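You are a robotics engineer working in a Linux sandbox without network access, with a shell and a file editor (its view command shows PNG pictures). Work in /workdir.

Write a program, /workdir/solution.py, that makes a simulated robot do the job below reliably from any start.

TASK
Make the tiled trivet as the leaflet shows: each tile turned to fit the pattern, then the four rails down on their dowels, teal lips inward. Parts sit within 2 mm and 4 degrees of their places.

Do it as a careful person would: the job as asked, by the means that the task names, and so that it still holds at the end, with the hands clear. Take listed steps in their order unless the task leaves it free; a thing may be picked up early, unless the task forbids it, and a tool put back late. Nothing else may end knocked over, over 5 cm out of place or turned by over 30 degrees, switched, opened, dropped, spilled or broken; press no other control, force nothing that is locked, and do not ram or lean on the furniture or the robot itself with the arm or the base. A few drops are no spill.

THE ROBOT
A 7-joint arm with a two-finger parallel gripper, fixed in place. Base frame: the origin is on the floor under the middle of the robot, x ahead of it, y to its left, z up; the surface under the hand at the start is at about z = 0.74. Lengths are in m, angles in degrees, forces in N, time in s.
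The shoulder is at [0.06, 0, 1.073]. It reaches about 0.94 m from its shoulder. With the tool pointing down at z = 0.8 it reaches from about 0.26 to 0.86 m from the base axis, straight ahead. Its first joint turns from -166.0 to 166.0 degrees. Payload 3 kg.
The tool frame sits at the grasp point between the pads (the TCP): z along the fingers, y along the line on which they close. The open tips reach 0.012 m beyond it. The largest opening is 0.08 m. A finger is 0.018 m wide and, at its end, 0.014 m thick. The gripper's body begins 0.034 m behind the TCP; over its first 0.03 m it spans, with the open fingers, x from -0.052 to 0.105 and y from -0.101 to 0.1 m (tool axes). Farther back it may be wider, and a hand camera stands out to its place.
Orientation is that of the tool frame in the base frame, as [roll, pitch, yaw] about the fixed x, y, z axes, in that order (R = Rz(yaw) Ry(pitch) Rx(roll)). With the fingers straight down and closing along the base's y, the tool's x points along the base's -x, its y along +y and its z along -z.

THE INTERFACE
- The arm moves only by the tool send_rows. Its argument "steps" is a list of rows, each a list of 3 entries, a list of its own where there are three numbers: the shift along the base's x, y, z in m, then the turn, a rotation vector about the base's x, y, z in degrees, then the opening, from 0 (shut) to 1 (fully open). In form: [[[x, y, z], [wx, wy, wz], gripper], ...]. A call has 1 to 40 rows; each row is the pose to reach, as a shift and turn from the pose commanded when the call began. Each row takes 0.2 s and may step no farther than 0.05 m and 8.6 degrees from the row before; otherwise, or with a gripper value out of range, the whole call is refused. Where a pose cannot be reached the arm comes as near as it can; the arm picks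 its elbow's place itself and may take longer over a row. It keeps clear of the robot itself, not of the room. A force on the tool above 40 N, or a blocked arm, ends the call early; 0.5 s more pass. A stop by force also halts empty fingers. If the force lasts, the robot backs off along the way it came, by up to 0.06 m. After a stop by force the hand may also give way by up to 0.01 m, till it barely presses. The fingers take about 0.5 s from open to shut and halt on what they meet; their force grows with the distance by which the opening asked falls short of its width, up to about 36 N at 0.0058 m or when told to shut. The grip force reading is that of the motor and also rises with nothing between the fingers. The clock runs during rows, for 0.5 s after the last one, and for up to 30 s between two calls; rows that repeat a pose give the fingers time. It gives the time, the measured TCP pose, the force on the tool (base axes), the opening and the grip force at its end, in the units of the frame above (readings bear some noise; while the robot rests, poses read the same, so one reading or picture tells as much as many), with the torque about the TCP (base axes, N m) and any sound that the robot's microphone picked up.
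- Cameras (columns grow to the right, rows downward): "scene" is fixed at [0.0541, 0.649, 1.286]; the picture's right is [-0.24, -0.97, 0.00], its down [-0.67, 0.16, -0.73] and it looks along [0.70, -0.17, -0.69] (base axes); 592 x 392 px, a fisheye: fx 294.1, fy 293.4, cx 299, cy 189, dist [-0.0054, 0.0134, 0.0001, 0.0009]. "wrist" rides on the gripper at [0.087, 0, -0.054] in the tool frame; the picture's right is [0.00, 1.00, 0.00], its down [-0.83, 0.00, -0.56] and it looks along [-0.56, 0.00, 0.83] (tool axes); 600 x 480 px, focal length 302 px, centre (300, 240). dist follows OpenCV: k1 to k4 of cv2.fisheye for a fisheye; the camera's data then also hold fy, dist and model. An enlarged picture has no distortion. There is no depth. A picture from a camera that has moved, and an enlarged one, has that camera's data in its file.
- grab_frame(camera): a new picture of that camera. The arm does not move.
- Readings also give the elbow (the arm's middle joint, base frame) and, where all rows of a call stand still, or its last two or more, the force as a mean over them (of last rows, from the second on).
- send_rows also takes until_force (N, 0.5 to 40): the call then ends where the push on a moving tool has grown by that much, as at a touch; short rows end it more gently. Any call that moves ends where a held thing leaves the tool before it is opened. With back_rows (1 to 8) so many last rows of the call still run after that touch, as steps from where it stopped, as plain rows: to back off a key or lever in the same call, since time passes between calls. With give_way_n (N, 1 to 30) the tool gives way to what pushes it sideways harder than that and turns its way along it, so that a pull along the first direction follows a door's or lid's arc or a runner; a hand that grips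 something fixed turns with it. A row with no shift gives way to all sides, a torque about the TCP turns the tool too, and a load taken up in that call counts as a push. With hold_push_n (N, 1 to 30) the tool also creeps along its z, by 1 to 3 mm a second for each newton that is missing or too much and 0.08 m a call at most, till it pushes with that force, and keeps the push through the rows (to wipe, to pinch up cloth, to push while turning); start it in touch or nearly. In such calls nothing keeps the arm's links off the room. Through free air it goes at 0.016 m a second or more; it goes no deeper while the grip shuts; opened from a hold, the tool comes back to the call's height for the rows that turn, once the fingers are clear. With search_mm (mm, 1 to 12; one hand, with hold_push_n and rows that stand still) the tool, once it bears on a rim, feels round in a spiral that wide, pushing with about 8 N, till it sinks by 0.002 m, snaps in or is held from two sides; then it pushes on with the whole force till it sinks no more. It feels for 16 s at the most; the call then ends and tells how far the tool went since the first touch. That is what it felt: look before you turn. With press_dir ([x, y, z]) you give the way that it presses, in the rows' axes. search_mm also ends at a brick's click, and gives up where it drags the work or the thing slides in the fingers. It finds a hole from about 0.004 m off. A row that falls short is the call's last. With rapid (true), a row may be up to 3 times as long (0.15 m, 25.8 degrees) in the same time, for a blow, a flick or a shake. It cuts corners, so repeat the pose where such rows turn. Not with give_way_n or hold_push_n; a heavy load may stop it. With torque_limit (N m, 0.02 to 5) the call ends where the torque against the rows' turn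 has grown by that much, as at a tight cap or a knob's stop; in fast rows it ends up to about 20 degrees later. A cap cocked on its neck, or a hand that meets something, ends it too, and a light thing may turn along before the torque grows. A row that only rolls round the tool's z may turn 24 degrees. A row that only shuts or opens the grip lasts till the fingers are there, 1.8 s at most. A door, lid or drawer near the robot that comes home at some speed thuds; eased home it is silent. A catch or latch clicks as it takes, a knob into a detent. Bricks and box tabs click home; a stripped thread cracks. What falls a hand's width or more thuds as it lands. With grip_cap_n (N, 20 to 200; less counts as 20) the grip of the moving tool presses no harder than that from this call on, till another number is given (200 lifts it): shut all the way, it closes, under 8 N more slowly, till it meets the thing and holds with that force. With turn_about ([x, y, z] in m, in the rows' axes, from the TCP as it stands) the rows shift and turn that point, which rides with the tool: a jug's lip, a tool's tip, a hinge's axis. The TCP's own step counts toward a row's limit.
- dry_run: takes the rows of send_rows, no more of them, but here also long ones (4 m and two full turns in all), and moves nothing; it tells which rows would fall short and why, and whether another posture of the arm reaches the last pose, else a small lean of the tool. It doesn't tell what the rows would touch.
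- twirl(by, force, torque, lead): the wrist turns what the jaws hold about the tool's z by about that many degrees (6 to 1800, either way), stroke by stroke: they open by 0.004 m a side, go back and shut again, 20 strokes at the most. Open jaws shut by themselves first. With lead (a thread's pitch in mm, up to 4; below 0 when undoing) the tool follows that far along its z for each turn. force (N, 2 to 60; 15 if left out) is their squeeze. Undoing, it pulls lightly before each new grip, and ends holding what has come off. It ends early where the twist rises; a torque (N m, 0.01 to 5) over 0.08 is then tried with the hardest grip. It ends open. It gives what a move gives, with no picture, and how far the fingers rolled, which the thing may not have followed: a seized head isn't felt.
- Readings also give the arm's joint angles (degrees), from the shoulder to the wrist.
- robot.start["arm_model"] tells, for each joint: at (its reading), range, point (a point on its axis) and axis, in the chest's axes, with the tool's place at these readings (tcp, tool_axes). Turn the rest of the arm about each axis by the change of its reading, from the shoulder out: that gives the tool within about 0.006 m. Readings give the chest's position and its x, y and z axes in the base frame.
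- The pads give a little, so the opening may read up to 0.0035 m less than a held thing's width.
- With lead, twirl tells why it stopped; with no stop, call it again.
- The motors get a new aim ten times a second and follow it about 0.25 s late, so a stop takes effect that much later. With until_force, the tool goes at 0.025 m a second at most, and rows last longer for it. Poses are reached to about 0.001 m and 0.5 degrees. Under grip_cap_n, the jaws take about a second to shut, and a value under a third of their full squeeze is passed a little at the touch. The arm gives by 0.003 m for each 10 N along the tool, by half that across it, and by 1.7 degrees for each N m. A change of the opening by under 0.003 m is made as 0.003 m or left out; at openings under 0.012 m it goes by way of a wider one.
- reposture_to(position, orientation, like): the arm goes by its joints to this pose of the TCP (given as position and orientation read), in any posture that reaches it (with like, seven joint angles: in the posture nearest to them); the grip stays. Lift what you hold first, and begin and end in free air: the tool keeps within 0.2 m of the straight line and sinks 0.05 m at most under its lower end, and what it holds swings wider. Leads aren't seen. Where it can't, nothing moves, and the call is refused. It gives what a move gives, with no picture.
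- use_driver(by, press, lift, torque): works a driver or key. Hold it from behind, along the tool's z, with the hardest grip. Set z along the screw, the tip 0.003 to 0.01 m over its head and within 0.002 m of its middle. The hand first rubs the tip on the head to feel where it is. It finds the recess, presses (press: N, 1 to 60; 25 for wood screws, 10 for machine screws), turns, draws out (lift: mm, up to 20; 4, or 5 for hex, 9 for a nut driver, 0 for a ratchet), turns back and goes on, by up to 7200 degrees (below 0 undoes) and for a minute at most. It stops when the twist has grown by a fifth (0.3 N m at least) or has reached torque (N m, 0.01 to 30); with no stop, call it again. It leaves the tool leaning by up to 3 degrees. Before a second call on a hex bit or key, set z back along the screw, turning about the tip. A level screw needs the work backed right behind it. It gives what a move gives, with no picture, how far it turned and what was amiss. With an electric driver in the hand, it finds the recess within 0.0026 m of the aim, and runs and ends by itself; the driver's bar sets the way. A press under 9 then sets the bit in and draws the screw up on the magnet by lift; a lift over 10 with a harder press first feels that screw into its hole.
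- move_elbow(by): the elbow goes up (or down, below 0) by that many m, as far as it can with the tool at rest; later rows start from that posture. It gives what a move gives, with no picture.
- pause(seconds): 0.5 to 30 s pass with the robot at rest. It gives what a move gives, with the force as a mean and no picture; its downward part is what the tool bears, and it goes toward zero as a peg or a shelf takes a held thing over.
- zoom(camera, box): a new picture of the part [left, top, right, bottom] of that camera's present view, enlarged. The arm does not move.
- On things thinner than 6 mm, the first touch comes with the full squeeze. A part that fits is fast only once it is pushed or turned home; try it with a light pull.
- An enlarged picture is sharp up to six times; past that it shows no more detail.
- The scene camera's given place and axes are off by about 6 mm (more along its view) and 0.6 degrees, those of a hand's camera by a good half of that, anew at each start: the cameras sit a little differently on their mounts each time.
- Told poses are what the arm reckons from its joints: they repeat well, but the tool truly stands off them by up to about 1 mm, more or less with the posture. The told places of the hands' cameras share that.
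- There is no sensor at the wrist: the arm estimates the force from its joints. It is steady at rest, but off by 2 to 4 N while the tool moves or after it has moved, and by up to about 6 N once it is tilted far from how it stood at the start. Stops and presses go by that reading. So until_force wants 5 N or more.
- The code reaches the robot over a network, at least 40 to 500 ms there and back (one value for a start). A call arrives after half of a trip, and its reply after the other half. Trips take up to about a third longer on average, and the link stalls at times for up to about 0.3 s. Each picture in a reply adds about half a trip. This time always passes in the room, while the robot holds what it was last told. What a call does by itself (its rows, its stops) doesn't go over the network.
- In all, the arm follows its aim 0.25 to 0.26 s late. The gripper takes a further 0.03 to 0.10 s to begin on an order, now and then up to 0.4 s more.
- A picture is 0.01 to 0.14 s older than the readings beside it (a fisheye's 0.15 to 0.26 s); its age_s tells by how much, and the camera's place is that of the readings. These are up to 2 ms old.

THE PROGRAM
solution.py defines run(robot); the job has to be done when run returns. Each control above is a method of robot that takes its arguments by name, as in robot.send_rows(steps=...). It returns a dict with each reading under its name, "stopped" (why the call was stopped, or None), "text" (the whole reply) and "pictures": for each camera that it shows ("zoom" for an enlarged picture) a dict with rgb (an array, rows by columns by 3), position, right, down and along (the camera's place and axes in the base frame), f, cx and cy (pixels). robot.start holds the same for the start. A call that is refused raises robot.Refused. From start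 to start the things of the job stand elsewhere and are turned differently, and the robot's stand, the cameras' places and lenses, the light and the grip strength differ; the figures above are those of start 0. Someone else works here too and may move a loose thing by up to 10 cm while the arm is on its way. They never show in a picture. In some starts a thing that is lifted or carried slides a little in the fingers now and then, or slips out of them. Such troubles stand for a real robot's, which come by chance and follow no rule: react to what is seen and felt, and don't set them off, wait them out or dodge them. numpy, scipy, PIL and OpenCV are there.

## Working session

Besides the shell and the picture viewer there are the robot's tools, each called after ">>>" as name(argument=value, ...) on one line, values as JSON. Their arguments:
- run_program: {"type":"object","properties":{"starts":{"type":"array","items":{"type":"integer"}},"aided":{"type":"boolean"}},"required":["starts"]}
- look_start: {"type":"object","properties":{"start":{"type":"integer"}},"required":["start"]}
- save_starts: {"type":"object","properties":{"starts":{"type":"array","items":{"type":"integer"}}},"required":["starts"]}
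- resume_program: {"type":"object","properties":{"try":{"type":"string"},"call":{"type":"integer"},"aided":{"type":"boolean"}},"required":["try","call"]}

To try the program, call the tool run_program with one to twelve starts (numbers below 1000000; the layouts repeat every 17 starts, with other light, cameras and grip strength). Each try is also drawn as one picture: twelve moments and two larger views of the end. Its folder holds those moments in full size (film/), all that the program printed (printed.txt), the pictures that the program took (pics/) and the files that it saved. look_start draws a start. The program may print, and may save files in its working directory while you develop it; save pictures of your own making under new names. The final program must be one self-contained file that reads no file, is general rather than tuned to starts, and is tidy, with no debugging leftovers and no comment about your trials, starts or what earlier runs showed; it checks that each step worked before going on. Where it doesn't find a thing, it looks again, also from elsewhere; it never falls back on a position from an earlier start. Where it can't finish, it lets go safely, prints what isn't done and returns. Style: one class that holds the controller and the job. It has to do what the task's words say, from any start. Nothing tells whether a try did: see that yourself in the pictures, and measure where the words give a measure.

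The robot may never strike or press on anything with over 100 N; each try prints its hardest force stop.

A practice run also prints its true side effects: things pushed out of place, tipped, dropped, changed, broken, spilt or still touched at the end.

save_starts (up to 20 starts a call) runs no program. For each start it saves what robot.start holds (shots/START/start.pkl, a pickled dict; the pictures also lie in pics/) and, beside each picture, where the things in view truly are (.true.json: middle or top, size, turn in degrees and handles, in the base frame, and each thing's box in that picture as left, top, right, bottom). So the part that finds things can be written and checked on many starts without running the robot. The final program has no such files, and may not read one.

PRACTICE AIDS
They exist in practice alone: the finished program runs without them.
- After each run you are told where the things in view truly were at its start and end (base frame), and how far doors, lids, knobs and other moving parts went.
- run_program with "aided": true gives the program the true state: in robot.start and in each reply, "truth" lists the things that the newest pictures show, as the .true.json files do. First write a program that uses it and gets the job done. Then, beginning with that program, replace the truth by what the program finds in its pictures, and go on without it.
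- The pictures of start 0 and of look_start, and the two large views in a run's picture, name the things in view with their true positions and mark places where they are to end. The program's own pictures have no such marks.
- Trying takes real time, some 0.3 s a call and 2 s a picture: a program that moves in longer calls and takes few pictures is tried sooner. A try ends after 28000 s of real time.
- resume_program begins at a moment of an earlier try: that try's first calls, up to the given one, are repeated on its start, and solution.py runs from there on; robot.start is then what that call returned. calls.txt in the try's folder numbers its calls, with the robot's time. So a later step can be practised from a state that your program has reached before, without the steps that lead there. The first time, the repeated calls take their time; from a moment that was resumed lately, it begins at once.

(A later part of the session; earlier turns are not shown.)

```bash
        things += [block(self.board, (*-BOARD_HALF, -BOARD_THICK), (*BOARD_HALF, 0)),
                   block(self.board, (-2 * PITCH, -1.5 * PITCH, 0), (2 * PITCH, 1.5 * PITCH, RIB_HEIGHT)),
                   block(pose(self.table * UP), (-2, -2, -1), (2, 2, 0))]
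        return [body for body in things if clearance(around[None, :3, 3], [body]) < 0.16] + self.leaflet_blocks()

    def lying_in(self, seat):
        """The loose parts that are in the way of a seat."""
        low, high = part_box(seat.kind)
        shaft = [block(self.board @ seat.place, low + MM, high + [-MM, -MM, 0.05])]
        return [part for part in self.loose if clearance(carry(part.T, part_points(part.kind)), shaft) < 0]

    def missing(self):
        """The kinds of which fewer lie about than are still needed."""
        have = [part.kind for part in self.loose + [self.held] if part is not None]
        need = [seat.kind for seat in self.seats if seat.taken is None]
        return {kind for kind in need if have.count(kind) < need.count(kind)}

    # ------------------------------------------------------------ looking

    def look(self):
        self.note(self.robot.grab_frame(camera="wrist"))
        view = make_view(self.reading["pictures"]["wrist"], self.mount)
        for points in [*finger_points(round(self.reading["grip_width"], 3)), palm_points()]:
            hide(view, carry(self.tool, points))
        return self.past_leaflet(view)

    def past_leaflet(self, view):
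        return view if self.stand is None else behind(view, [carry(self.stand, face) for face in stand_faces()])

    def glances(self):
        """A view from where the hand is, then views with the hand turned, for glaze can mirror a lamp."""
        yield self.look()
        here = self.lifted(self.tool, 0.01)
        for yaw, tilt in ((35, 0), (-35, 0), (0, 20), (0, -15)):
            T = moved_to(pose(yaw=yaw) @ here @ turned((0, tilt, 0)), here[:3, 3])
            if self.comfortable(T):
                self.go(self.lifted(T))
                yield self.look()

    def comfortable(self, T):
        posture = posture_for(self.arm, T)
        return posture is not None and posture.spare > 10 and posture.stretch < 0.708 and self.leeway(T) > 0.02

    def views_of(self, target, distance, count, tilts=(15, 0, 30, -15)):
        """Views of a point from up to so many sides."""
        options = [viewpoint(target, distance, self.azimuth(target) + yaw, tilt)
                   for yaw in range(-90, 181, 45) for tilt in tilts]
        options = [T for T in options if self.comfortable(T)
                   and clearance(np.linspace(target, carry(T, CAMERA_PLACE), 12)[2:], self.leaflet_blocks()) > 0]
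        for _ in range(count):
            if not options:
                return
            T = min(options, key=lambda T: abs(self.spin_to(T)) + abs(slope_of(T) - tilts[0]))
            self.go(T)
            yield self.look()
            options = [other for other in options if abs(wrap(yaw_of(other) - yaw_of(T))) > 60]

    def wide_view(self, azimuth, radius=0.40):
        self.go(hand((*(self.arm.shoulder[:2] + polar(radius, azimuth)), self.table + 0.51), azimuth, 12))
        return self.look()

    def survey(self):
        """Finds the board and the leaflet from high up."""
        self.require(self.follow(glide(self.tool, raised(self.tool, self.table + 0.51 - self.tool[2, 3]))))
        side = 1 if self.azimuth(self.tool[:3, 3]) > 0 else -1
        boards = []
        for azimuths, radius in (((45, 0, -45), 0.4), ((-90, -22, 22, 90), 0.5)):
            views = [self.wide_view(side * azimuth, radius) for azimuth in azimuths]
            self.wide_views += views
            boards += filter(None, (find_bare_board(view, self.table + BOARD_THICK) for view in views))
            stand = find_stand(self.wide_views, self.table)
            if boards and stand is not None:
                break
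        if not boards:
            raise RuntimeError("the board is nowhere to be seen")
        self.board = max(boards, key=lambda seen: seen.support * seen.share).T
        self.stand = stand

    def calibrate_camera(self):
        """Learns how the camera sits from views of the board, and its height over the fingertips from a touch."""
        self.opening = 0.0
        for _ in range(3):
            if not self.find_board():
                continue
            views = [*self.views_of(self.board[:3, 3], 0.24, 4, (0,)), *self.views_of(self.board[:3, 3], 0.16, 2, (0,))]
            mount, board, misfit = calibrate(views, self.board)
            if len(views) >= 4 and misfit < 0.8:
                break
        else:
            raise RuntimeError("the board could not be measured")
        self.mount, self.board = mount, board
        self.table = board[2, 3] - BOARD_THICK
        for x in (-0.5, 0.5, -1.5):
            touch = hand(carry(board, (x * PITCH, 0, TIP)), yaw_of(self.tool))
            self.go(raised(touch, 0.012))
            error = self.feel_down(raised(touch, -8 * MM)) - 8 * MM
            self.follow(glide(self.tool, raised(touch, 0.03)))
            if abs(error) < 6 * MM:
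                self.mount[:3] += views[0].told[:3, :3].T @ UP * error
                self.board = raised(board, error)
                self.table += error
                return
        raise RuntimeError("the board is not where the camera shows it")

    def find_parts(self):
        for view in self.wide_views:
            view.camera = view.told @ twist(self.mount)
        if self.stand is not None:
            again = find_stand(self.wide_views, self.table)
            self.stand = self.stand if again is None else again
        for view in self.wide_views:
            self.take_stock(self.past_leaflet(view), self.board[:3, 3], 0.7)
        for kinds in (RAILS, TILES):
            places = [part.T[:3, 3] for part in self.loose if part.kind in kinds]
            if places:
                middle = (np.min(places, axis=0) + np.max(places, axis=0)) / 2
                for view in self.views_of(middle, 0.3, 1):
                    self.take_stock(view, middle, 0.3)
        self.search(self.tool[:3, 3])
        self.outline_mats()

    def outline_mats(self):
        """The mats show too faintly to be fitted; they are taken to reach a little past the parts that lie on them."""
        for kinds in (TILES, RAILS):
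            points = [carry(part.T, part_points(part.kind)) for part in self.loose if part.kind in kinds
                      and slope_of(part.T) == 0 and self.lies_high(part)]
            if points:
                middle, size, yaw = cv2.minAreaRect(np.vstack(points)[:, :2].astype(np.float32))
                half = np.array(size) / 2 + 0.012
                self.mats.append(block(pose((*middle, self.table), yaw), (*-half, 0), (*half, MAT_THICK)))

    def lies_high(self, part):
        return abs(part.T[2, 3] + part_box(part.kind)[0][2] - self.table - MAT_THICK) < 4 * MM

    def search(self, around):
        """Looks for missing parts: near a place first, then all over the table."""
        if not self.missing():
            return
        self.opening = 0.0
        around = np.array([around[0], around[1], self.table + 0.02])
        wide = (self.wide_view(self.azimuth(self.board[:3, 3]) + turn, 0.5) for turn in (-40, 0, 40))
        for views, reach in ((self.views_of(around, 0.3, 2), 0.3), (self.views_of(self.board[:3, 3], 0.3, 2), 0.3),
                             (wide, 0.7)):
            for view in views:
                self.measure_board(view)
                self.take_stock(view, None, reach)
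                if not self.missing():
                    return

    def take_stock(self, view, around, reach, height=None):
        """Brings the list of loose parts up to date from a view."""
        height = self.table + 0.022 if height is None else height
        known = [part for part in self.loose if np.linalg.norm(part.T[:3, 3] - view.camera[:3, 3]) < 2.5 * reach
                 and in_sight(view, carry(part.T, part_points(part.kind))).mean() > 0.5]
        sightings = [fit_part(view, part.kind, part.T) for part in known]
        sightings += find_tiles(view, height, around, reach) + find_rails(view, height, around, max(reach, 0.2))
        fresh = []
        for part in sorted(filter(None, sightings), key=lambda part: part.doubt / part.score ** 3):
            if not any(same_part(part, other) for other in fresh + self.seated()):
                if slope_of(part.T) < 2 + part.doubt / (0.15 * MM):
                    part.T = pose(part.T[:3, 3], yaw_of(part.T))
                fresh.append(part)
        for part in self.loose:
            twin = next((other for other in fresh if same_part(part, other)), None)
            if twin is None:
                part.missed += any(part is other for other in known)
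            elif twin.doubt < 2 * part.doubt or twin.kind != part.kind or gap(twin.T, part.T) > 3 * MM + 4 * twin.doubt:
                vars(part).update(vars(twin))
            else:
                part.missed = 0
            fresh = [other for other in fresh if other is not twin]
        self.loose = [part for part in self.loose if part.missed < 3] + fresh

    def board_model(self, view, board):
        """The edges of the board that the seated parts leave in sight, and those of the seated parts."""
        filled = [seat for seat in self.seats if seat.taken is not None]
        cover = behind(view, [carry(board @ seat.taken, part_points(seat.kind) * 1.03) for seat in filled])
        bare = edges("board")[in_sight(cover, carry(board, edges("board")[:, :3]))]
        return np.vstack([bare] + [moved_edges(edges(seat.kind)[::3], seat.taken) for seat in filled])

    def fit_board(self, view, start):
        """The board's pose if it lies about at start, else None."""
        model = self.board_model(view, start)
        for windows in ((2.5, 1.5, 1, 0.7), (8, 5, 3, 2, 1, 0.7)) if len(model) > 40 else ():
            seen = fit(view, model, start, (0.02, 0.02, MM), (0.01, 0.01, 5), windows)
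            if seen.score > 0.65 and seen.support > 0.4 and seen.doubt < 0.6 * MM:
                return pose(seen.T[:3, 3], yaw_of(seen.T))
        return None

    def measure_board(self, view):
        board = self.fit_board(view, self.board)
        self.board = self.board if board is None else board
        return board is not None

    def find_board(self):
        """Looks for the board around its last place."""
        for distance in (0.28, 0.42):
            for view in self.views_of(self.board[:3, 3], distance, 2):
                filled = [seat for seat in self.seats if seat.taken is not None]
                if filled:
                    tiles = find_tiles(view, self.board[2, 3] + TILE_THICK, self.board[:3, 3], 0.25)
                    guesses = [tile.T @ np.linalg.inv(seat.taken) for tile in tiles for seat in filled
                               if tile.kind == seat.kind and abs(tile.T[2, 3] - self.board[2, 3] - TILE_THICK) < 5 * MM]
                    guesses = [pose((*T[:2, 3], self.board[2, 3]), yaw_of(T)) for T in guesses]
                    guesses = sorted(guesses, key=lambda T: abs(wrap(yaw_of(T) - yaw_of(self.board))))
                    board = next((T for T in (self.fit_board(view, T) for T in guesses) if T is not None), None)
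                else:
                    seen = find_bare_board(view, self.board[2, 3])
                    board = None if seen is None else seen.T
                if board is not None:
                    self.board = board
                    return True
        return False

    # ------------------------------------------------------------ planning

    def arm_cost(self, T):
        """How hard a pose is on the arm, and the swing of the wrist that suits it best."""
        best = np.inf, 0.0
        for swing in sorted(range(-100, 101, 5), key=abs):
            posture = posture_for(self.arm, T, swing)
            if posture is None and swing == 0:
                break
            room = -np.inf if posture is None else self.arm_room(posture)
            if swing == 0 and room > 0.03:
                swing_needed = False
            elif swing == 0:
                swing_needed = True
            if room > 3 * MM and posture.spare > 8 and (swing == 0 or abs(posture.swivel) < 65):
                best = min(best, (8 * shortfall(room, 0.03) + 4 * shortfall(LONGEST_STRETCH - posture.stretch, 0.012)
                                  + 3 * shortfall(posture.spare, 25) + abs(swing) / 25, swing))
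            if not swing_needed:
                break
        return best

    def plan_grasp(self, part, seat, limit=np.inf):
        """The best grasp of a part, for a seat if it can go there straight away; None if none costs under limit."""
        blocks, best = self.blocks(part.T, part), None
        opening = width_of(part.kind) + 2 * FINGER_ROOM
        fingers = np.vstack(finger_points(opening))
        for cost, grip in grips(part.kind):
            if cost >= limit:
                break
            T = part.T @ grip
            cost += abs(self.spin_to(T)) / 200
            cost += sum(5 for other in self.failed_grasps if near(other, T, 0.012, 15) or near(other, T @ turned((0, 0, 180)), 0.012, 15))
            if cost >= limit or posture_for(self.arm, T) is None:
                continue
            finger_room, body_room = clearance(carry(T, fingers), blocks), clearance(carry(T, body_points()), blocks)
            if finger_room < 0.8 * MM or body_room < 3 * MM:
                continue
            cost += 3 * shortfall(finger_room, 2.5 * MM) + 3 * shortfall(body_room, 0.015)
            cost += 6 * (clearance(carry(T, fingers), self.mats) < 0.5 * MM)
            strain, swing = self.arm_cost(T) if cost < limit else (np.inf, 0.0)
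            cost += strain
            if cost < limit and part.kind == seat.kind:
                release = self.plan_release(grip, seat, part)
                cost += release.cost if release else 10
            if cost < limit:
                limit, best = cost, SimpleNamespace(cost=cost, part=part, grip=grip, T=T, opening=opening, swing=swing)
        return best

    def plan_release(self, grip, seat, part=None):
        """Where to let go of a part over its seat, the hand leaning a little if the seat is far; None if nowhere."""
        target = self.board @ seat.place
        blocks, best = self.blocks(target, part), None
        fingers = np.vstack(finger_points(width_of(seat.kind) + 2 * FINGER_ROOM))
        foot = pose(part_box(seat.kind)[0][2] * UP, 90 * round(yaw_of(grip) / 90))
        for lean in (0, 2, -2, 4, -4, 6, -6):
            if best and best.cost <= abs(lean) / 2 + 1:
                break
            T = target @ foot @ turned((lean, 0, 0)) @ np.linalg.inv(foot) @ grip
            strain, swing = self.arm_cost(raised(T, LEAST_DROP))
            if swing or np.isinf(strain):
                continue
            close = [body for body in blocks if clearance(carry(T, fingers), [body]) < 2 * MM]
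            drop = next((drop for drop in np.arange(LEAST_DROP, GREATEST_DROP + 0.1 * MM, 0.25 * MM)
                         if clearance(carry(raised(T, drop), fingers), close) > 0.7 * MM), None)
            if drop is None or clearance(carry(raised(T, drop), body_points()), blocks) < 4 * MM:
                continue
            cost = strain + abs(lean) / 2 + (drop / (4 * MM)) ** 2
            if best is None or cost < best.cost:
                best = SimpleNamespace(cost=cost, T=raised(T, drop), drop=drop)
        return best

    def best_grasp(self, parts, seat):
        best = None
        for part in sorted(parts, key=lambda part: gap(part.T, self.board)):
            best = self.plan_grasp(part, seat, best.cost if best else np.inf) or best
        return best

    def choose(self, seat):
        """The grasp to make next: of what lies in the seat, of a part for it, or of what hems that part in."""
        def wanted():
            return self.lying_in(seat) or [part for part in self.loose if part.kind == seat.kind]

        if not wanted():
            raise RuntimeError("none is to be seen")
        plan = self.best_grasp(wanted(), seat)
        if plan is None:
            place = wanted()[0].T[:3, 3]
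            for view in self.views_of(place, 0.2, 2):
                self.take_stock(view, place, 0.15)
            neighbours = [part for part in self.loose if any(0 < gap(part.T, other.T) < 0.1 for other in wanted())]
            plan = self.best_grasp(wanted(), seat) or self.best_grasp(neighbours, seat)
        if plan is None:
            raise RuntimeError("none can be gripped")
        return plan

    # ------------------------------------------------------------ handling

    def take(self, plan, seat):
        """Looks at a part once more from just above it, and picks it up."""
        part = plan.part
        self.untwist()
        for _ in range(4):
            self.opening = plan.opening
            hover = raised(plan.T, HOVER)
            if plan.swing or self.leeway(plan.T) < 0.03:
                self.go(raised(hover, 0.08))
                self.reposture(plan.swing)
                self.require(self.follow(glide(self.tool, hover, 0.02)))
            else:
                self.go(hover)
            part.missed = 1
            for view in self.glances():
                self.take_stock(view, part.T[:3, 3], 0.1, part.T[2, 3])
                if part.missed != 2:
                    break
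            if part.missed:
                self.loose = [other for other in self.loose if other is not part]
                raise RuntimeError(f"a {part.kind} is no longer where it was")
            plan = self.plan_grasp(part, seat)
            if plan is None:
                raise RuntimeError(f"a {part.kind} lies too awkwardly to be gripped")
            if near(self.tool, raised(plan.T, HOVER), 0.03, 12):
                break
        else:
            raise RuntimeError(f"a {part.kind} doesn't lie still")
        above = pose(part.T[:3, 2] * 0.012) @ plan.T
        self.require(self.follow(glide(self.tool, raised(above, 0.008), 0.02) + [above]))
        self.settle(above, 1.2 * MM)
        self.failed_grasps.append(plan.T)
        if self.feel_down(plan.T) > 1.5 * MM:
            raise RuntimeError(f"a finger met something beside a {part.kind}")
        self.settle(plan.T, 0.8 * MM)
        self.set_fingers(0.0)
        if abs(self.reading["grip_width"] + MM - width_of(part.kind)) > 2.5 * MM:
            self.set_fingers(plan.opening + 2 * FINGER_ROOM)
            raise RuntimeError(f"the fingers didn't close squarely on a {part.kind}")
        self.failed_grasps.pop()
        self.held = SimpleNamespace(kind=part.kind, grip=np.linalg.inv(part.T) @ self.tool)
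        self.loose = [other for other in self.loose if other is not part]
        if part.kind in TILES and slope_of(part.T) == 0 and self.lies_high(part):
            self.vacated.append(np.append(part.T[:2, 3], self.table + MAT_THICK))

    def measure_grip(self, view):
        """Finds how the held part sits in the fingers; False if the view doesn't show it."""
        part = fit_part(view, self.held.kind, self.tool @ np.linalg.inv(self.held.grip))
        if part is not None:
            self.held.grip = np.linalg.inv(part.T) @ self.tool
        return part is not None

    def past_load(self, view):
        return behind(view, [carry(self.tool @ np.linalg.inv(self.held.grip), part_points(self.held.kind) * 1.04)])

    def put(self, seat):
        """Lines the held part up over its seat by sight, lowers it and lets go."""
        lip = self.board[:3, :3] @ seat.place[:3, 1]
        clear = RAIL_THICK + 2 * MM if seat.kind in RAILS else DOWEL_HEIGHT + MM
        plan = self.plan_release(self.held.grip, seat)
        self.go(self.lifted(plan.T))
        for attempt in range(5):
            gripped = placed = False
            for view in self.glances():
                gripped = self.measure_grip(view) or gripped
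                view = self.past_load(view)
                placed = self.measure_board(view) or placed
                if gripped and placed:
                    break
            if not gripped or not (placed or self.find_board()):
                raise RuntimeError("the part in the fingers or the board can't be made out")
            if attempt == 0:
                self.take_stock(view, carry(self.board, seat.place[:3, 3]), 0.1, self.board[2, 3] + TILE_THICK)
            plan = self.plan_release(self.held.grip, seat)
            if plan is None or self.lying_in(seat):
                return
            over = raised(plan.T, clear - plan.drop)
            if near(self.tool, over, 1.5 * MM, 1.0):
                break
            if not near(self.tool, over, 0.02, 5):
                self.go(self.lifted(over))
            self.settle(over, 0.6 * MM)
        else:
            raise RuntimeError("the part doesn't come into line")
        if seat.kind in RAILS:
            aside = pose(-0.6 * MM * lip)  # past the ends of the other rails, until the dowels guide it
            self.settle(aside @ over)
            self.feel_down(aside @ raised(plan.T, max(DOWEL_HEIGHT - 2 * MM - plan.drop, 0)))
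        else:
            self.settle(raised(plan.T, max(RIB_HEIGHT + 2 * MM - plan.drop, 0)))
        left = self.feel_down(plan.T) if self.tool[2, 3] > plan.T[2, 3] + 0.5 * MM else 0.0
        self.require(True)
        if left + plan.drop > (DOWEL_HEIGHT - 4 * MM if seat.kind in RAILS else GREATEST_DROP + MM):
            raise RuntimeError("the part met something on the way down")
        self.release()
        self.require(self.follow(glide(self.tool, raised(plan.T, HOVER), 0.02)))
        if seat.kind in RAILS:
            self.press(seat)
        self.check_seat(seat)

    def fingertip_pose(self, point):
        """The handiest pose in which the shut fingers touch a point from above."""
        options = []
        for yaw, tilt in product((yaw_of(self.tool), self.azimuth(point), self.azimuth(point) + 180), (0, 10, -10, 20)):
            T = hand(np.zeros(3), yaw, tilt)
            T = moved_to(T, point - carry(T, (-np.sign(tilt) * FINGER_HALF, 0, TIP)))
            options.append((self.arm_cost(T)[0] + abs(tilt) / 10 + abs(self.spin_to(T)) / 90, T))
        cost, T = min(options, key=lambda option: option[0])
        if np.isinf(cost):
            raise RuntimeError("a part is out of the fingertips' reach")
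        return T

    def press(self, seat):
        """Pushes a rail home."""
        self.opening = 0.0
        T = self.fingertip_pose(carry(self.board, seat.place[:3, 3]))
        self.go(raised(T, 0.012))
        left = self.feel_down(raised(T, -7 * MM), PRESS_FORCE) - 7 * MM
        self.follow(glide(self.tool, raised(T, HOVER), 0.02))
        return left

    def sits_well(self, seat, T):
        """Whether a part at T lies in a seat; if so, the seat counts as taken."""
        local = np.linalg.inv(self.board) @ T
        if gap(local, seat.place) < 1.5 * MM and near(local, seat.place, 2 * MM, 2.5):
            seat.taken = pose((*local[:2, 3], seat.place[2, 3]), yaw_of(local))
        return seat.taken is not None

    def check_seat(self, seat):
        for view in self.glances():
            expected = self.board @ seat.place
            if self.measure_board(behind(view, [carry(expected, part_points(seat.kind) * 1.1)])):
                part = fit_part(view, seat.kind, expected)
                if part is not None:
                    if not self.sits_well(seat, part.T):
                        self.loose.append(part)
                        raise RuntimeError("it didn't settle into its place")
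                    print(f"{seat.kind}: in place")
                    return
        raise RuntimeError("it is not to be seen in its place")

    def review(self):
        """Looks over the seated parts once more; False if any has left its seat."""
        doubtful = [seat for seat in self.seats if seat.taken is not None]
        self.opening = 0.0
        for view in self.views_of(self.board[:3, 3], 0.24, 4, (30, 15)):
            if self.measure_board(view) or self.find_board():
                parts = [fit_part(view, seat.kind, self.board @ seat.taken) for seat in doubtful]
                doubtful = [seat for seat, part in zip(doubtful, parts)
                            if part is None or not near(part.T, self.board @ seat.place, 4 * MM, 5)]
            if not doubtful:
                return True
        for seat in doubtful:
            seat.taken = None
        self.search(self.board[:3, 3])
        return False

    def is_bare_table(self, points):
        """Whether the wide views show nothing but the table's wood at these points."""
        def tints(view, places):
            columns, rows = project(view, places[in_sight(view, places)]).astype(int).T
            return view.rgb[rows, columns] / (view.rgb[rows, columns].sum(1, keepdims=True) + 1)

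        ring = carry(self.board, [(*polar(0.19, angle), -BOARD_THICK) for angle in range(0, 360, 5)])
        wood = np.median(np.vstack([tints(view, ring) for view in self.wide_views]), axis=0)
        seen = [tints(view, points) for view in self.wide_views]
        return any(len(found) == len(points) and np.abs(found - wood).max() < 0.04 for found in seen)

    def free_spot(self):
        """The tool pose that lays the held part flat where it is easy to grip."""
        kind, grip = self.held.kind, self.held.grip
        yaw = yaw_of(self.tool @ np.linalg.inv(grip))
        spots = [np.array([*(self.arm.shoulder[:2] + polar(radius, azimuth)), self.table])
                 for radius in np.arange(0.4, 0.75, 0.035) for azimuth in range(-90, 120, 4)]
        options = []
        for spot, turn in product(spots + (self.vacated if kind in TILES else []), (0, 90, -90, 180)):
            T = pose(spot - part_box(kind)[0][2] * UP, yaw + turn)
            options.append((gap(T, self.tool) / 0.15 + abs(self.spin_to(T @ grip)) / 60, T, spot[2] > self.table + MM))
        low, high = part_box(kind)
        apron = lattice((*low[:2] - 0.025, low[2]), (*high[:2] + 0.025, low[2]), 0.02)
        for _, T, on_mat in sorted(options, key=lambda option: option[0]):
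            if np.linalg.norm(T[:2, 3] - self.arm.shoulder[:2]) > 0.75 or not self.comfortable(T @ grip):
                continue
            blocks = self.blocks(T)
            if (clearance(carry(raised(T, 3 * MM), apron), blocks + ([] if on_mat else self.mats)) > MM
                    and clearance(carry(T, apron), self.leaflet_blocks()) > 0.05
                    and clearance(carry(T @ grip, body_points()), blocks) > 4 * MM
                    and (on_mat or self.is_bare_table(carry(T, apron)))):
                return T @ grip
        raise RuntimeError(f"there is no room to lay a {kind} down")

    def set_aside(self):
        """Lays the held part down in the open, to be gripped anew."""
        for _ in range(3):
            T = self.free_spot()
            if near(self.tool, self.lifted(T), 0.01, 10):
                break
            self.go(self.lifted(T))
            view = self.look()
            self.measure_grip(view)
            self.take_stock(self.past_load(view), T[:3, 3], 0.1)
        self.require(self.follow(glide(self.tool, raised(T, 0.014), 0.02)))
        self.feel_down(raised(T, 0.5 * MM))
        self.require(True)
        part = SimpleNamespace(kind=self.held.kind, T=self.tool @ np.linalg.inv(self.held.grip), doubt=2 * MM, missed=0)
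        self.release()
        self.loose.append(part)
        self.require(self.follow(glide(self.tool, raised(T, HOVER), 0.02)))


def run(robot):
    TrivetMaker(robot).make()
E
cat > dev/debug.py <<'E'


# ---- development only
import time, pickle, traceback
np.set_printoptions(suppress=True, linewidth=200)
def desc(T):
    e=Rotation.from_matrix(T[:3,:3]).as_euler('xyz',degrees=True)
    return '(%.1f %.1f %.1f | %.1f %.1f %.2f)'%(*(T[:3,3]*1e3),*e)
def tdesc(T): return '(%.1f %.1f %.1f | y%.0f s%.0f)'%(*(T[:3,3]*1e3),yaw_of(T),slope_of(T))
LOG=open('log.txt','w');STATES=[]
def log(*a): print(*a,file=LOG,flush=True)
_print=print
def print(*a,**k):
    _print(*a,**k)
    if 'file' not in k: log('>>>',*a)
class Spy:
    def __init__(s,r): s.r=r;s.start=r.start;s.Refused=r.Refused;s.n=0
    def __getattr__(s,name):
        def call(**k):
            s.n+=1
            try: rep=getattr(s.r,name)(**k)
            except s.r.Refused as e: log('   #%d REFUSED'%s.n,name,e);raise
            extra=''
            if name=='send_rows': extra='n%d d%s w%s g%.2f %s'%(len(k['steps']),np.round(np.array(k['steps'][-1][0])*1e3,1),np.round(k['steps'][-1][1],1),k['steps'][-1][2],{a:b for a,b in k.items() if a!='steps'} or '')
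            snd=[l for l in rep['text'].split('\n') if 'sound' in l or 'hear' in l or 'click' in l or 'thud' in l]
            log('   #%d t%.0f %s %s -> %s q%s F%s w%.4f %s %s'%(s.n,rep['time'],name,extra,np.round(np.array(rep['position'])*1e3,1),np.round(rep['joint angles']).astype(int),rep['ft_force'],rep['grip_width'],(rep['stopped'] or '')[:110],snd or ''))
            return rep
        return call
def wrapm(name,after):
    f=getattr(TrivetMaker,name)
    def g(self,*a,**k):
        t=time.process_time();r=f(self,*a,**k);log(name,after(self,r,*a,**k),'cpu %.1f'%(time.process_time()-t));return r
    setattr(TrivetMaker,name,g)
def parts(s): return '; '.join('%s%s d%.2f m%d'%(p.kind[:2],desc(p.T),p.doubt*1e3,p.missed) for p in s.loose)
wrapm('survey',lambda s,r:(desc(s.board),s.stand is not None and desc(s.stand)))
wrapm('calibrate_camera',lambda s,r:(np.round(s.mount[:3]*1e3,2),np.round(np.degrees(s.mount[3:]),2),desc(s.board)))
wrapm('find_parts',lambda s,r:(s.stand is not None and desc(s.stand),parts(s),[(desc(m.T),m.high) for m in s.mats]))
wrapm('take_stock',lambda s,r,*a:(len(s.loose),[p.kind[:2]+str(p.missed) for p in s.loose if p.missed]))
wrapm('choose',lambda s,r,seat:(r.part.kind,desc(r.part.T),'grip',tdesc(r.grip),'cost %.1f swing %d'%(r.cost,r.swing)))
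wrapm('take',lambda s,r,plan,seat:(desc(plan.part.T),'grip',desc(s.held.grip)))
wrapm('measure_grip',lambda s,r,v:(r,desc(s.held.grip)))
wrapm('measure_board',lambda s,r,v:(r,desc(s.board)))
wrapm('sits_well',lambda s,r,seat,T:(r,desc(np.linalg.inv(s.board@seat.place)@T)))
wrapm('press',lambda s,r,*a:r)
wrapm('free_spot',lambda s,r:tdesc(r))
wrapm('review',lambda s,r:r)
wrapm('find_board',lambda s,r:(r,desc(s.board)))
_cal=calibrate
def calibrate(v,b):
    r=_cal(v,b);log('calibrate',np.round(r[0][:3]*1e3,2),np.round(np.degrees(r[0][3:]),2),desc(r[1]),r[2]);return r
_fit=fit
def fit(view,model,start,*a,**k):
    r=_fit(view,model,start,*a,**k)
    if len(a)>1 and a[0][2]==MM: log('   boardfit score %.2f support %.2f n %d doubt %.2f'%(r.score,r.support,r.share*len(model),r.doubt*1e3))
    return r
_rel=TrivetMaker.release
def release(s):
    if s.board is not None:
        P=np.linalg.inv(s.board)@s.tool@np.linalg.inv(s.held.grip);seat=min(s.seats,key=lambda q:gap(q.place,P));log('release at',desc(np.linalg.inv(seat.place)@P))
    _rel(s)
TrivetMaker.release=release
_look=TrivetMaker.look
def look(s):
    v=_look(s);STATES.append(dict(n=s.robot.n,state=pickle.dumps({k:x for k,x in vars(s).items() if k not in('robot','wide_views','reading')}),reading={k:x for k,x in s.reading.items() if k!='pictures'}));return v
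TrivetMaker.look=look
def run(robot):
    m=TrivetMaker(Spy(robot))
    try: m.make()
    except Exception: log(traceback.format_exc());raise
    finally: pickle.dump(STATES,open('states.pkl','wb'));log('cpu total',time.process_time())
E
cat > dev/build.py <<'E'
import glob,sys
s=''.join(open(f).read() for f in sorted(glob.glob('/workdir/dev/0[1-5]_*.py')))
for f in sys.argv[1:]: s+=open(f).read()
open('/workdir/solution.py','w').write(s)
E
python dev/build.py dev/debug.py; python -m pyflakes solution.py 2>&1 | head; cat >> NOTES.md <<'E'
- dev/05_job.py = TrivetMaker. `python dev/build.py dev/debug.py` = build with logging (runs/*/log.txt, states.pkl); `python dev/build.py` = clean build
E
```

```text
python3.13: No module named pyflakes
```

>>> run_program(starts=[13])

```text
start 13: the program crashed; ended at 5 s after 3 calls; force stops 0; side effects: none; picture: runs/010_start13/film.png
truly, at the start (base frame, m): blue tile middle [0.493, -0.283, 0.754], turned 2.0 degrees; green tile middle [0.649, -0.205, 0.754], turned 0.0 degrees; green tile middle [0.649, -0.127, 0.754], turned 177.0 degrees; blue tile middle [0.57, -0.095, 0.754], turned -15.0 degrees; green tile middle [0.742, -0.318, 0.754], turned 93.0 degrees; yellow tile middle [0.571, -0.283, 0.754], turned -2.0 degrees; yellow tile middle [0.649, -0.283, 0.754], turned 88.0 degrees; green tile middle [0.727, -0.205, 0.754], turned -2.0 degrees; blue tile middle [0.567, -0.216, 0.754], turned 179.0 degrees; green tile middle [0.493, -0.127, 0.754], turned 88.0 degrees; green tile middle [0.745, -0.128, 0.754], turned -68.0 degrees; blue tile middle [0.493, -0.205, 0.754], turned -178.0 degrees; long rail middle [0.634, 0.307, 0.756], turned 175.0 degrees; long rail middle [0.645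, 0.426, 0.756], turned 175.0 degrees; short rail middle [0.64, 0.366, 0.756], turned 175.0 degrees; short rail middle [0.65, 0.486, 0.756], turned 175.0 degrees
truly, at the end (base frame, m): blue tile middle [0.493, -0.283, 0.754], turned 2.0 degrees; green tile middle [0.649, -0.205, 0.754], turned 0.0 degrees; green tile middle [0.649, -0.127, 0.754], turned 177.0 degrees; blue tile middle [0.57, -0.095, 0.754], turned -15.0 degrees; green tile middle [0.742, -0.318, 0.754], turned 93.0 degrees; yellow tile middle [0.571, -0.283, 0.754], turned -2.0 degrees; yellow tile middle [0.649, -0.283, 0.754], turned 88.0 degrees; green tile middle [0.727, -0.205, 0.754], turned -2.0 degrees; blue tile middle [0.567, -0.216, 0.754], turned 179.0 degrees; green tile middle [0.493, -0.127, 0.754], turned 88.0 degrees; green tile middle [0.745, -0.128, 0.754], turned -68.0 degrees; blue tile middle [0.493, -0.205, 0.754], turned -178.0 degrees; long rail middle [0.634, 0.307, 0.756], turned 175.0 degrees; long rail middle [0.645, 0.426, 0.756], turned 175.0 degrees; short rail middle [0.64, 0.366, 0.756], turned 175.0 degrees; short rail middle [0.65, 0.486, 0.756], turned 175.0 degrees
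Traceback (most recent call last):
  File "solution.py", line 1584, in run
    try: m.make()
         ~~~~~~^^
  File "solution.py", line 767, in make
    self.survey()
    ~~~~~~~~~~~^^
  File "solution.py", line 1548, in g
    t=time.process_time();r=f(self,*a,**k);log(name,after(self,r,*a,**k),'cpu %.1f'%(time.process_time()-t));return r
                            ~^^^^^^^^^^^^^
  File "solution.py", line 1061, in survey
    views = [self.wide_view(side * azimuth, radius) for azimuth in azimuths]
             ~~~~~~~~~~~~~~^^^^^^^^^^^^^^^^^^^^^^^^
  File "solution.py", line 1053, in wide_view
    return self.look()
           ~~~~~~~~~^^
  File "solution.py", line 1580, in look
    v=_look(s);STATES.append(dict(n=s.robot.n,state=pickle.dumps({k:x for k,x in vars(s).items() if k not in('robot','wide_views','reading')}),reading={k:x for k,x in s.reading.items() if k!='pictures'}));return v
  File "solution.py", line 1014, in look
    self.note(self.robot.grab_frame(camera="wrist"))
              ~~~~~~~~~~~~~~~~~~~~~^^^^^^^^^^^^^^^^
  File "solution.py", line 1542, in call
    log('   #%d t%.0f %s %s -> %s q%s F%s w%.4f %s %s'%(s.n,rep['time'],name,extra,np.round(np.array(rep['position'])*1e3,1),np.round(rep['joint angles']).astype(int),rep['ft_force'],rep['grip_width'],(rep['stopped'] or '')[:110],snd or ''))
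                                                            ~~~^^^^^^^^
KeyError: 'time'
```

```bash
cd /workdir && ls && ls dev runs && wc -l dev/*.py
```

```text
dev
pics
runs
shots
solution.py
start0
tmp
dev:
01_head.py
02_models.py
03_vision.py
04_plan.py
05_job.py
build.py
debug.py
lib.py

runs:
002_start1
003_start4
004_start13
005_start13
006_start17
006_start18
006_start19
006_start21
006_start23
006_start26
007_start13
008_start18
009_start18
010_start13
  182 dev/01_head.py
  144 dev/02_models.py
  286 dev/03_vision.py
  130 dev/04_plan.py
  774 dev/05_job.py
    4 dev/build.py
   70 dev/debug.py
   22 dev/lib.py
 1612 total
```

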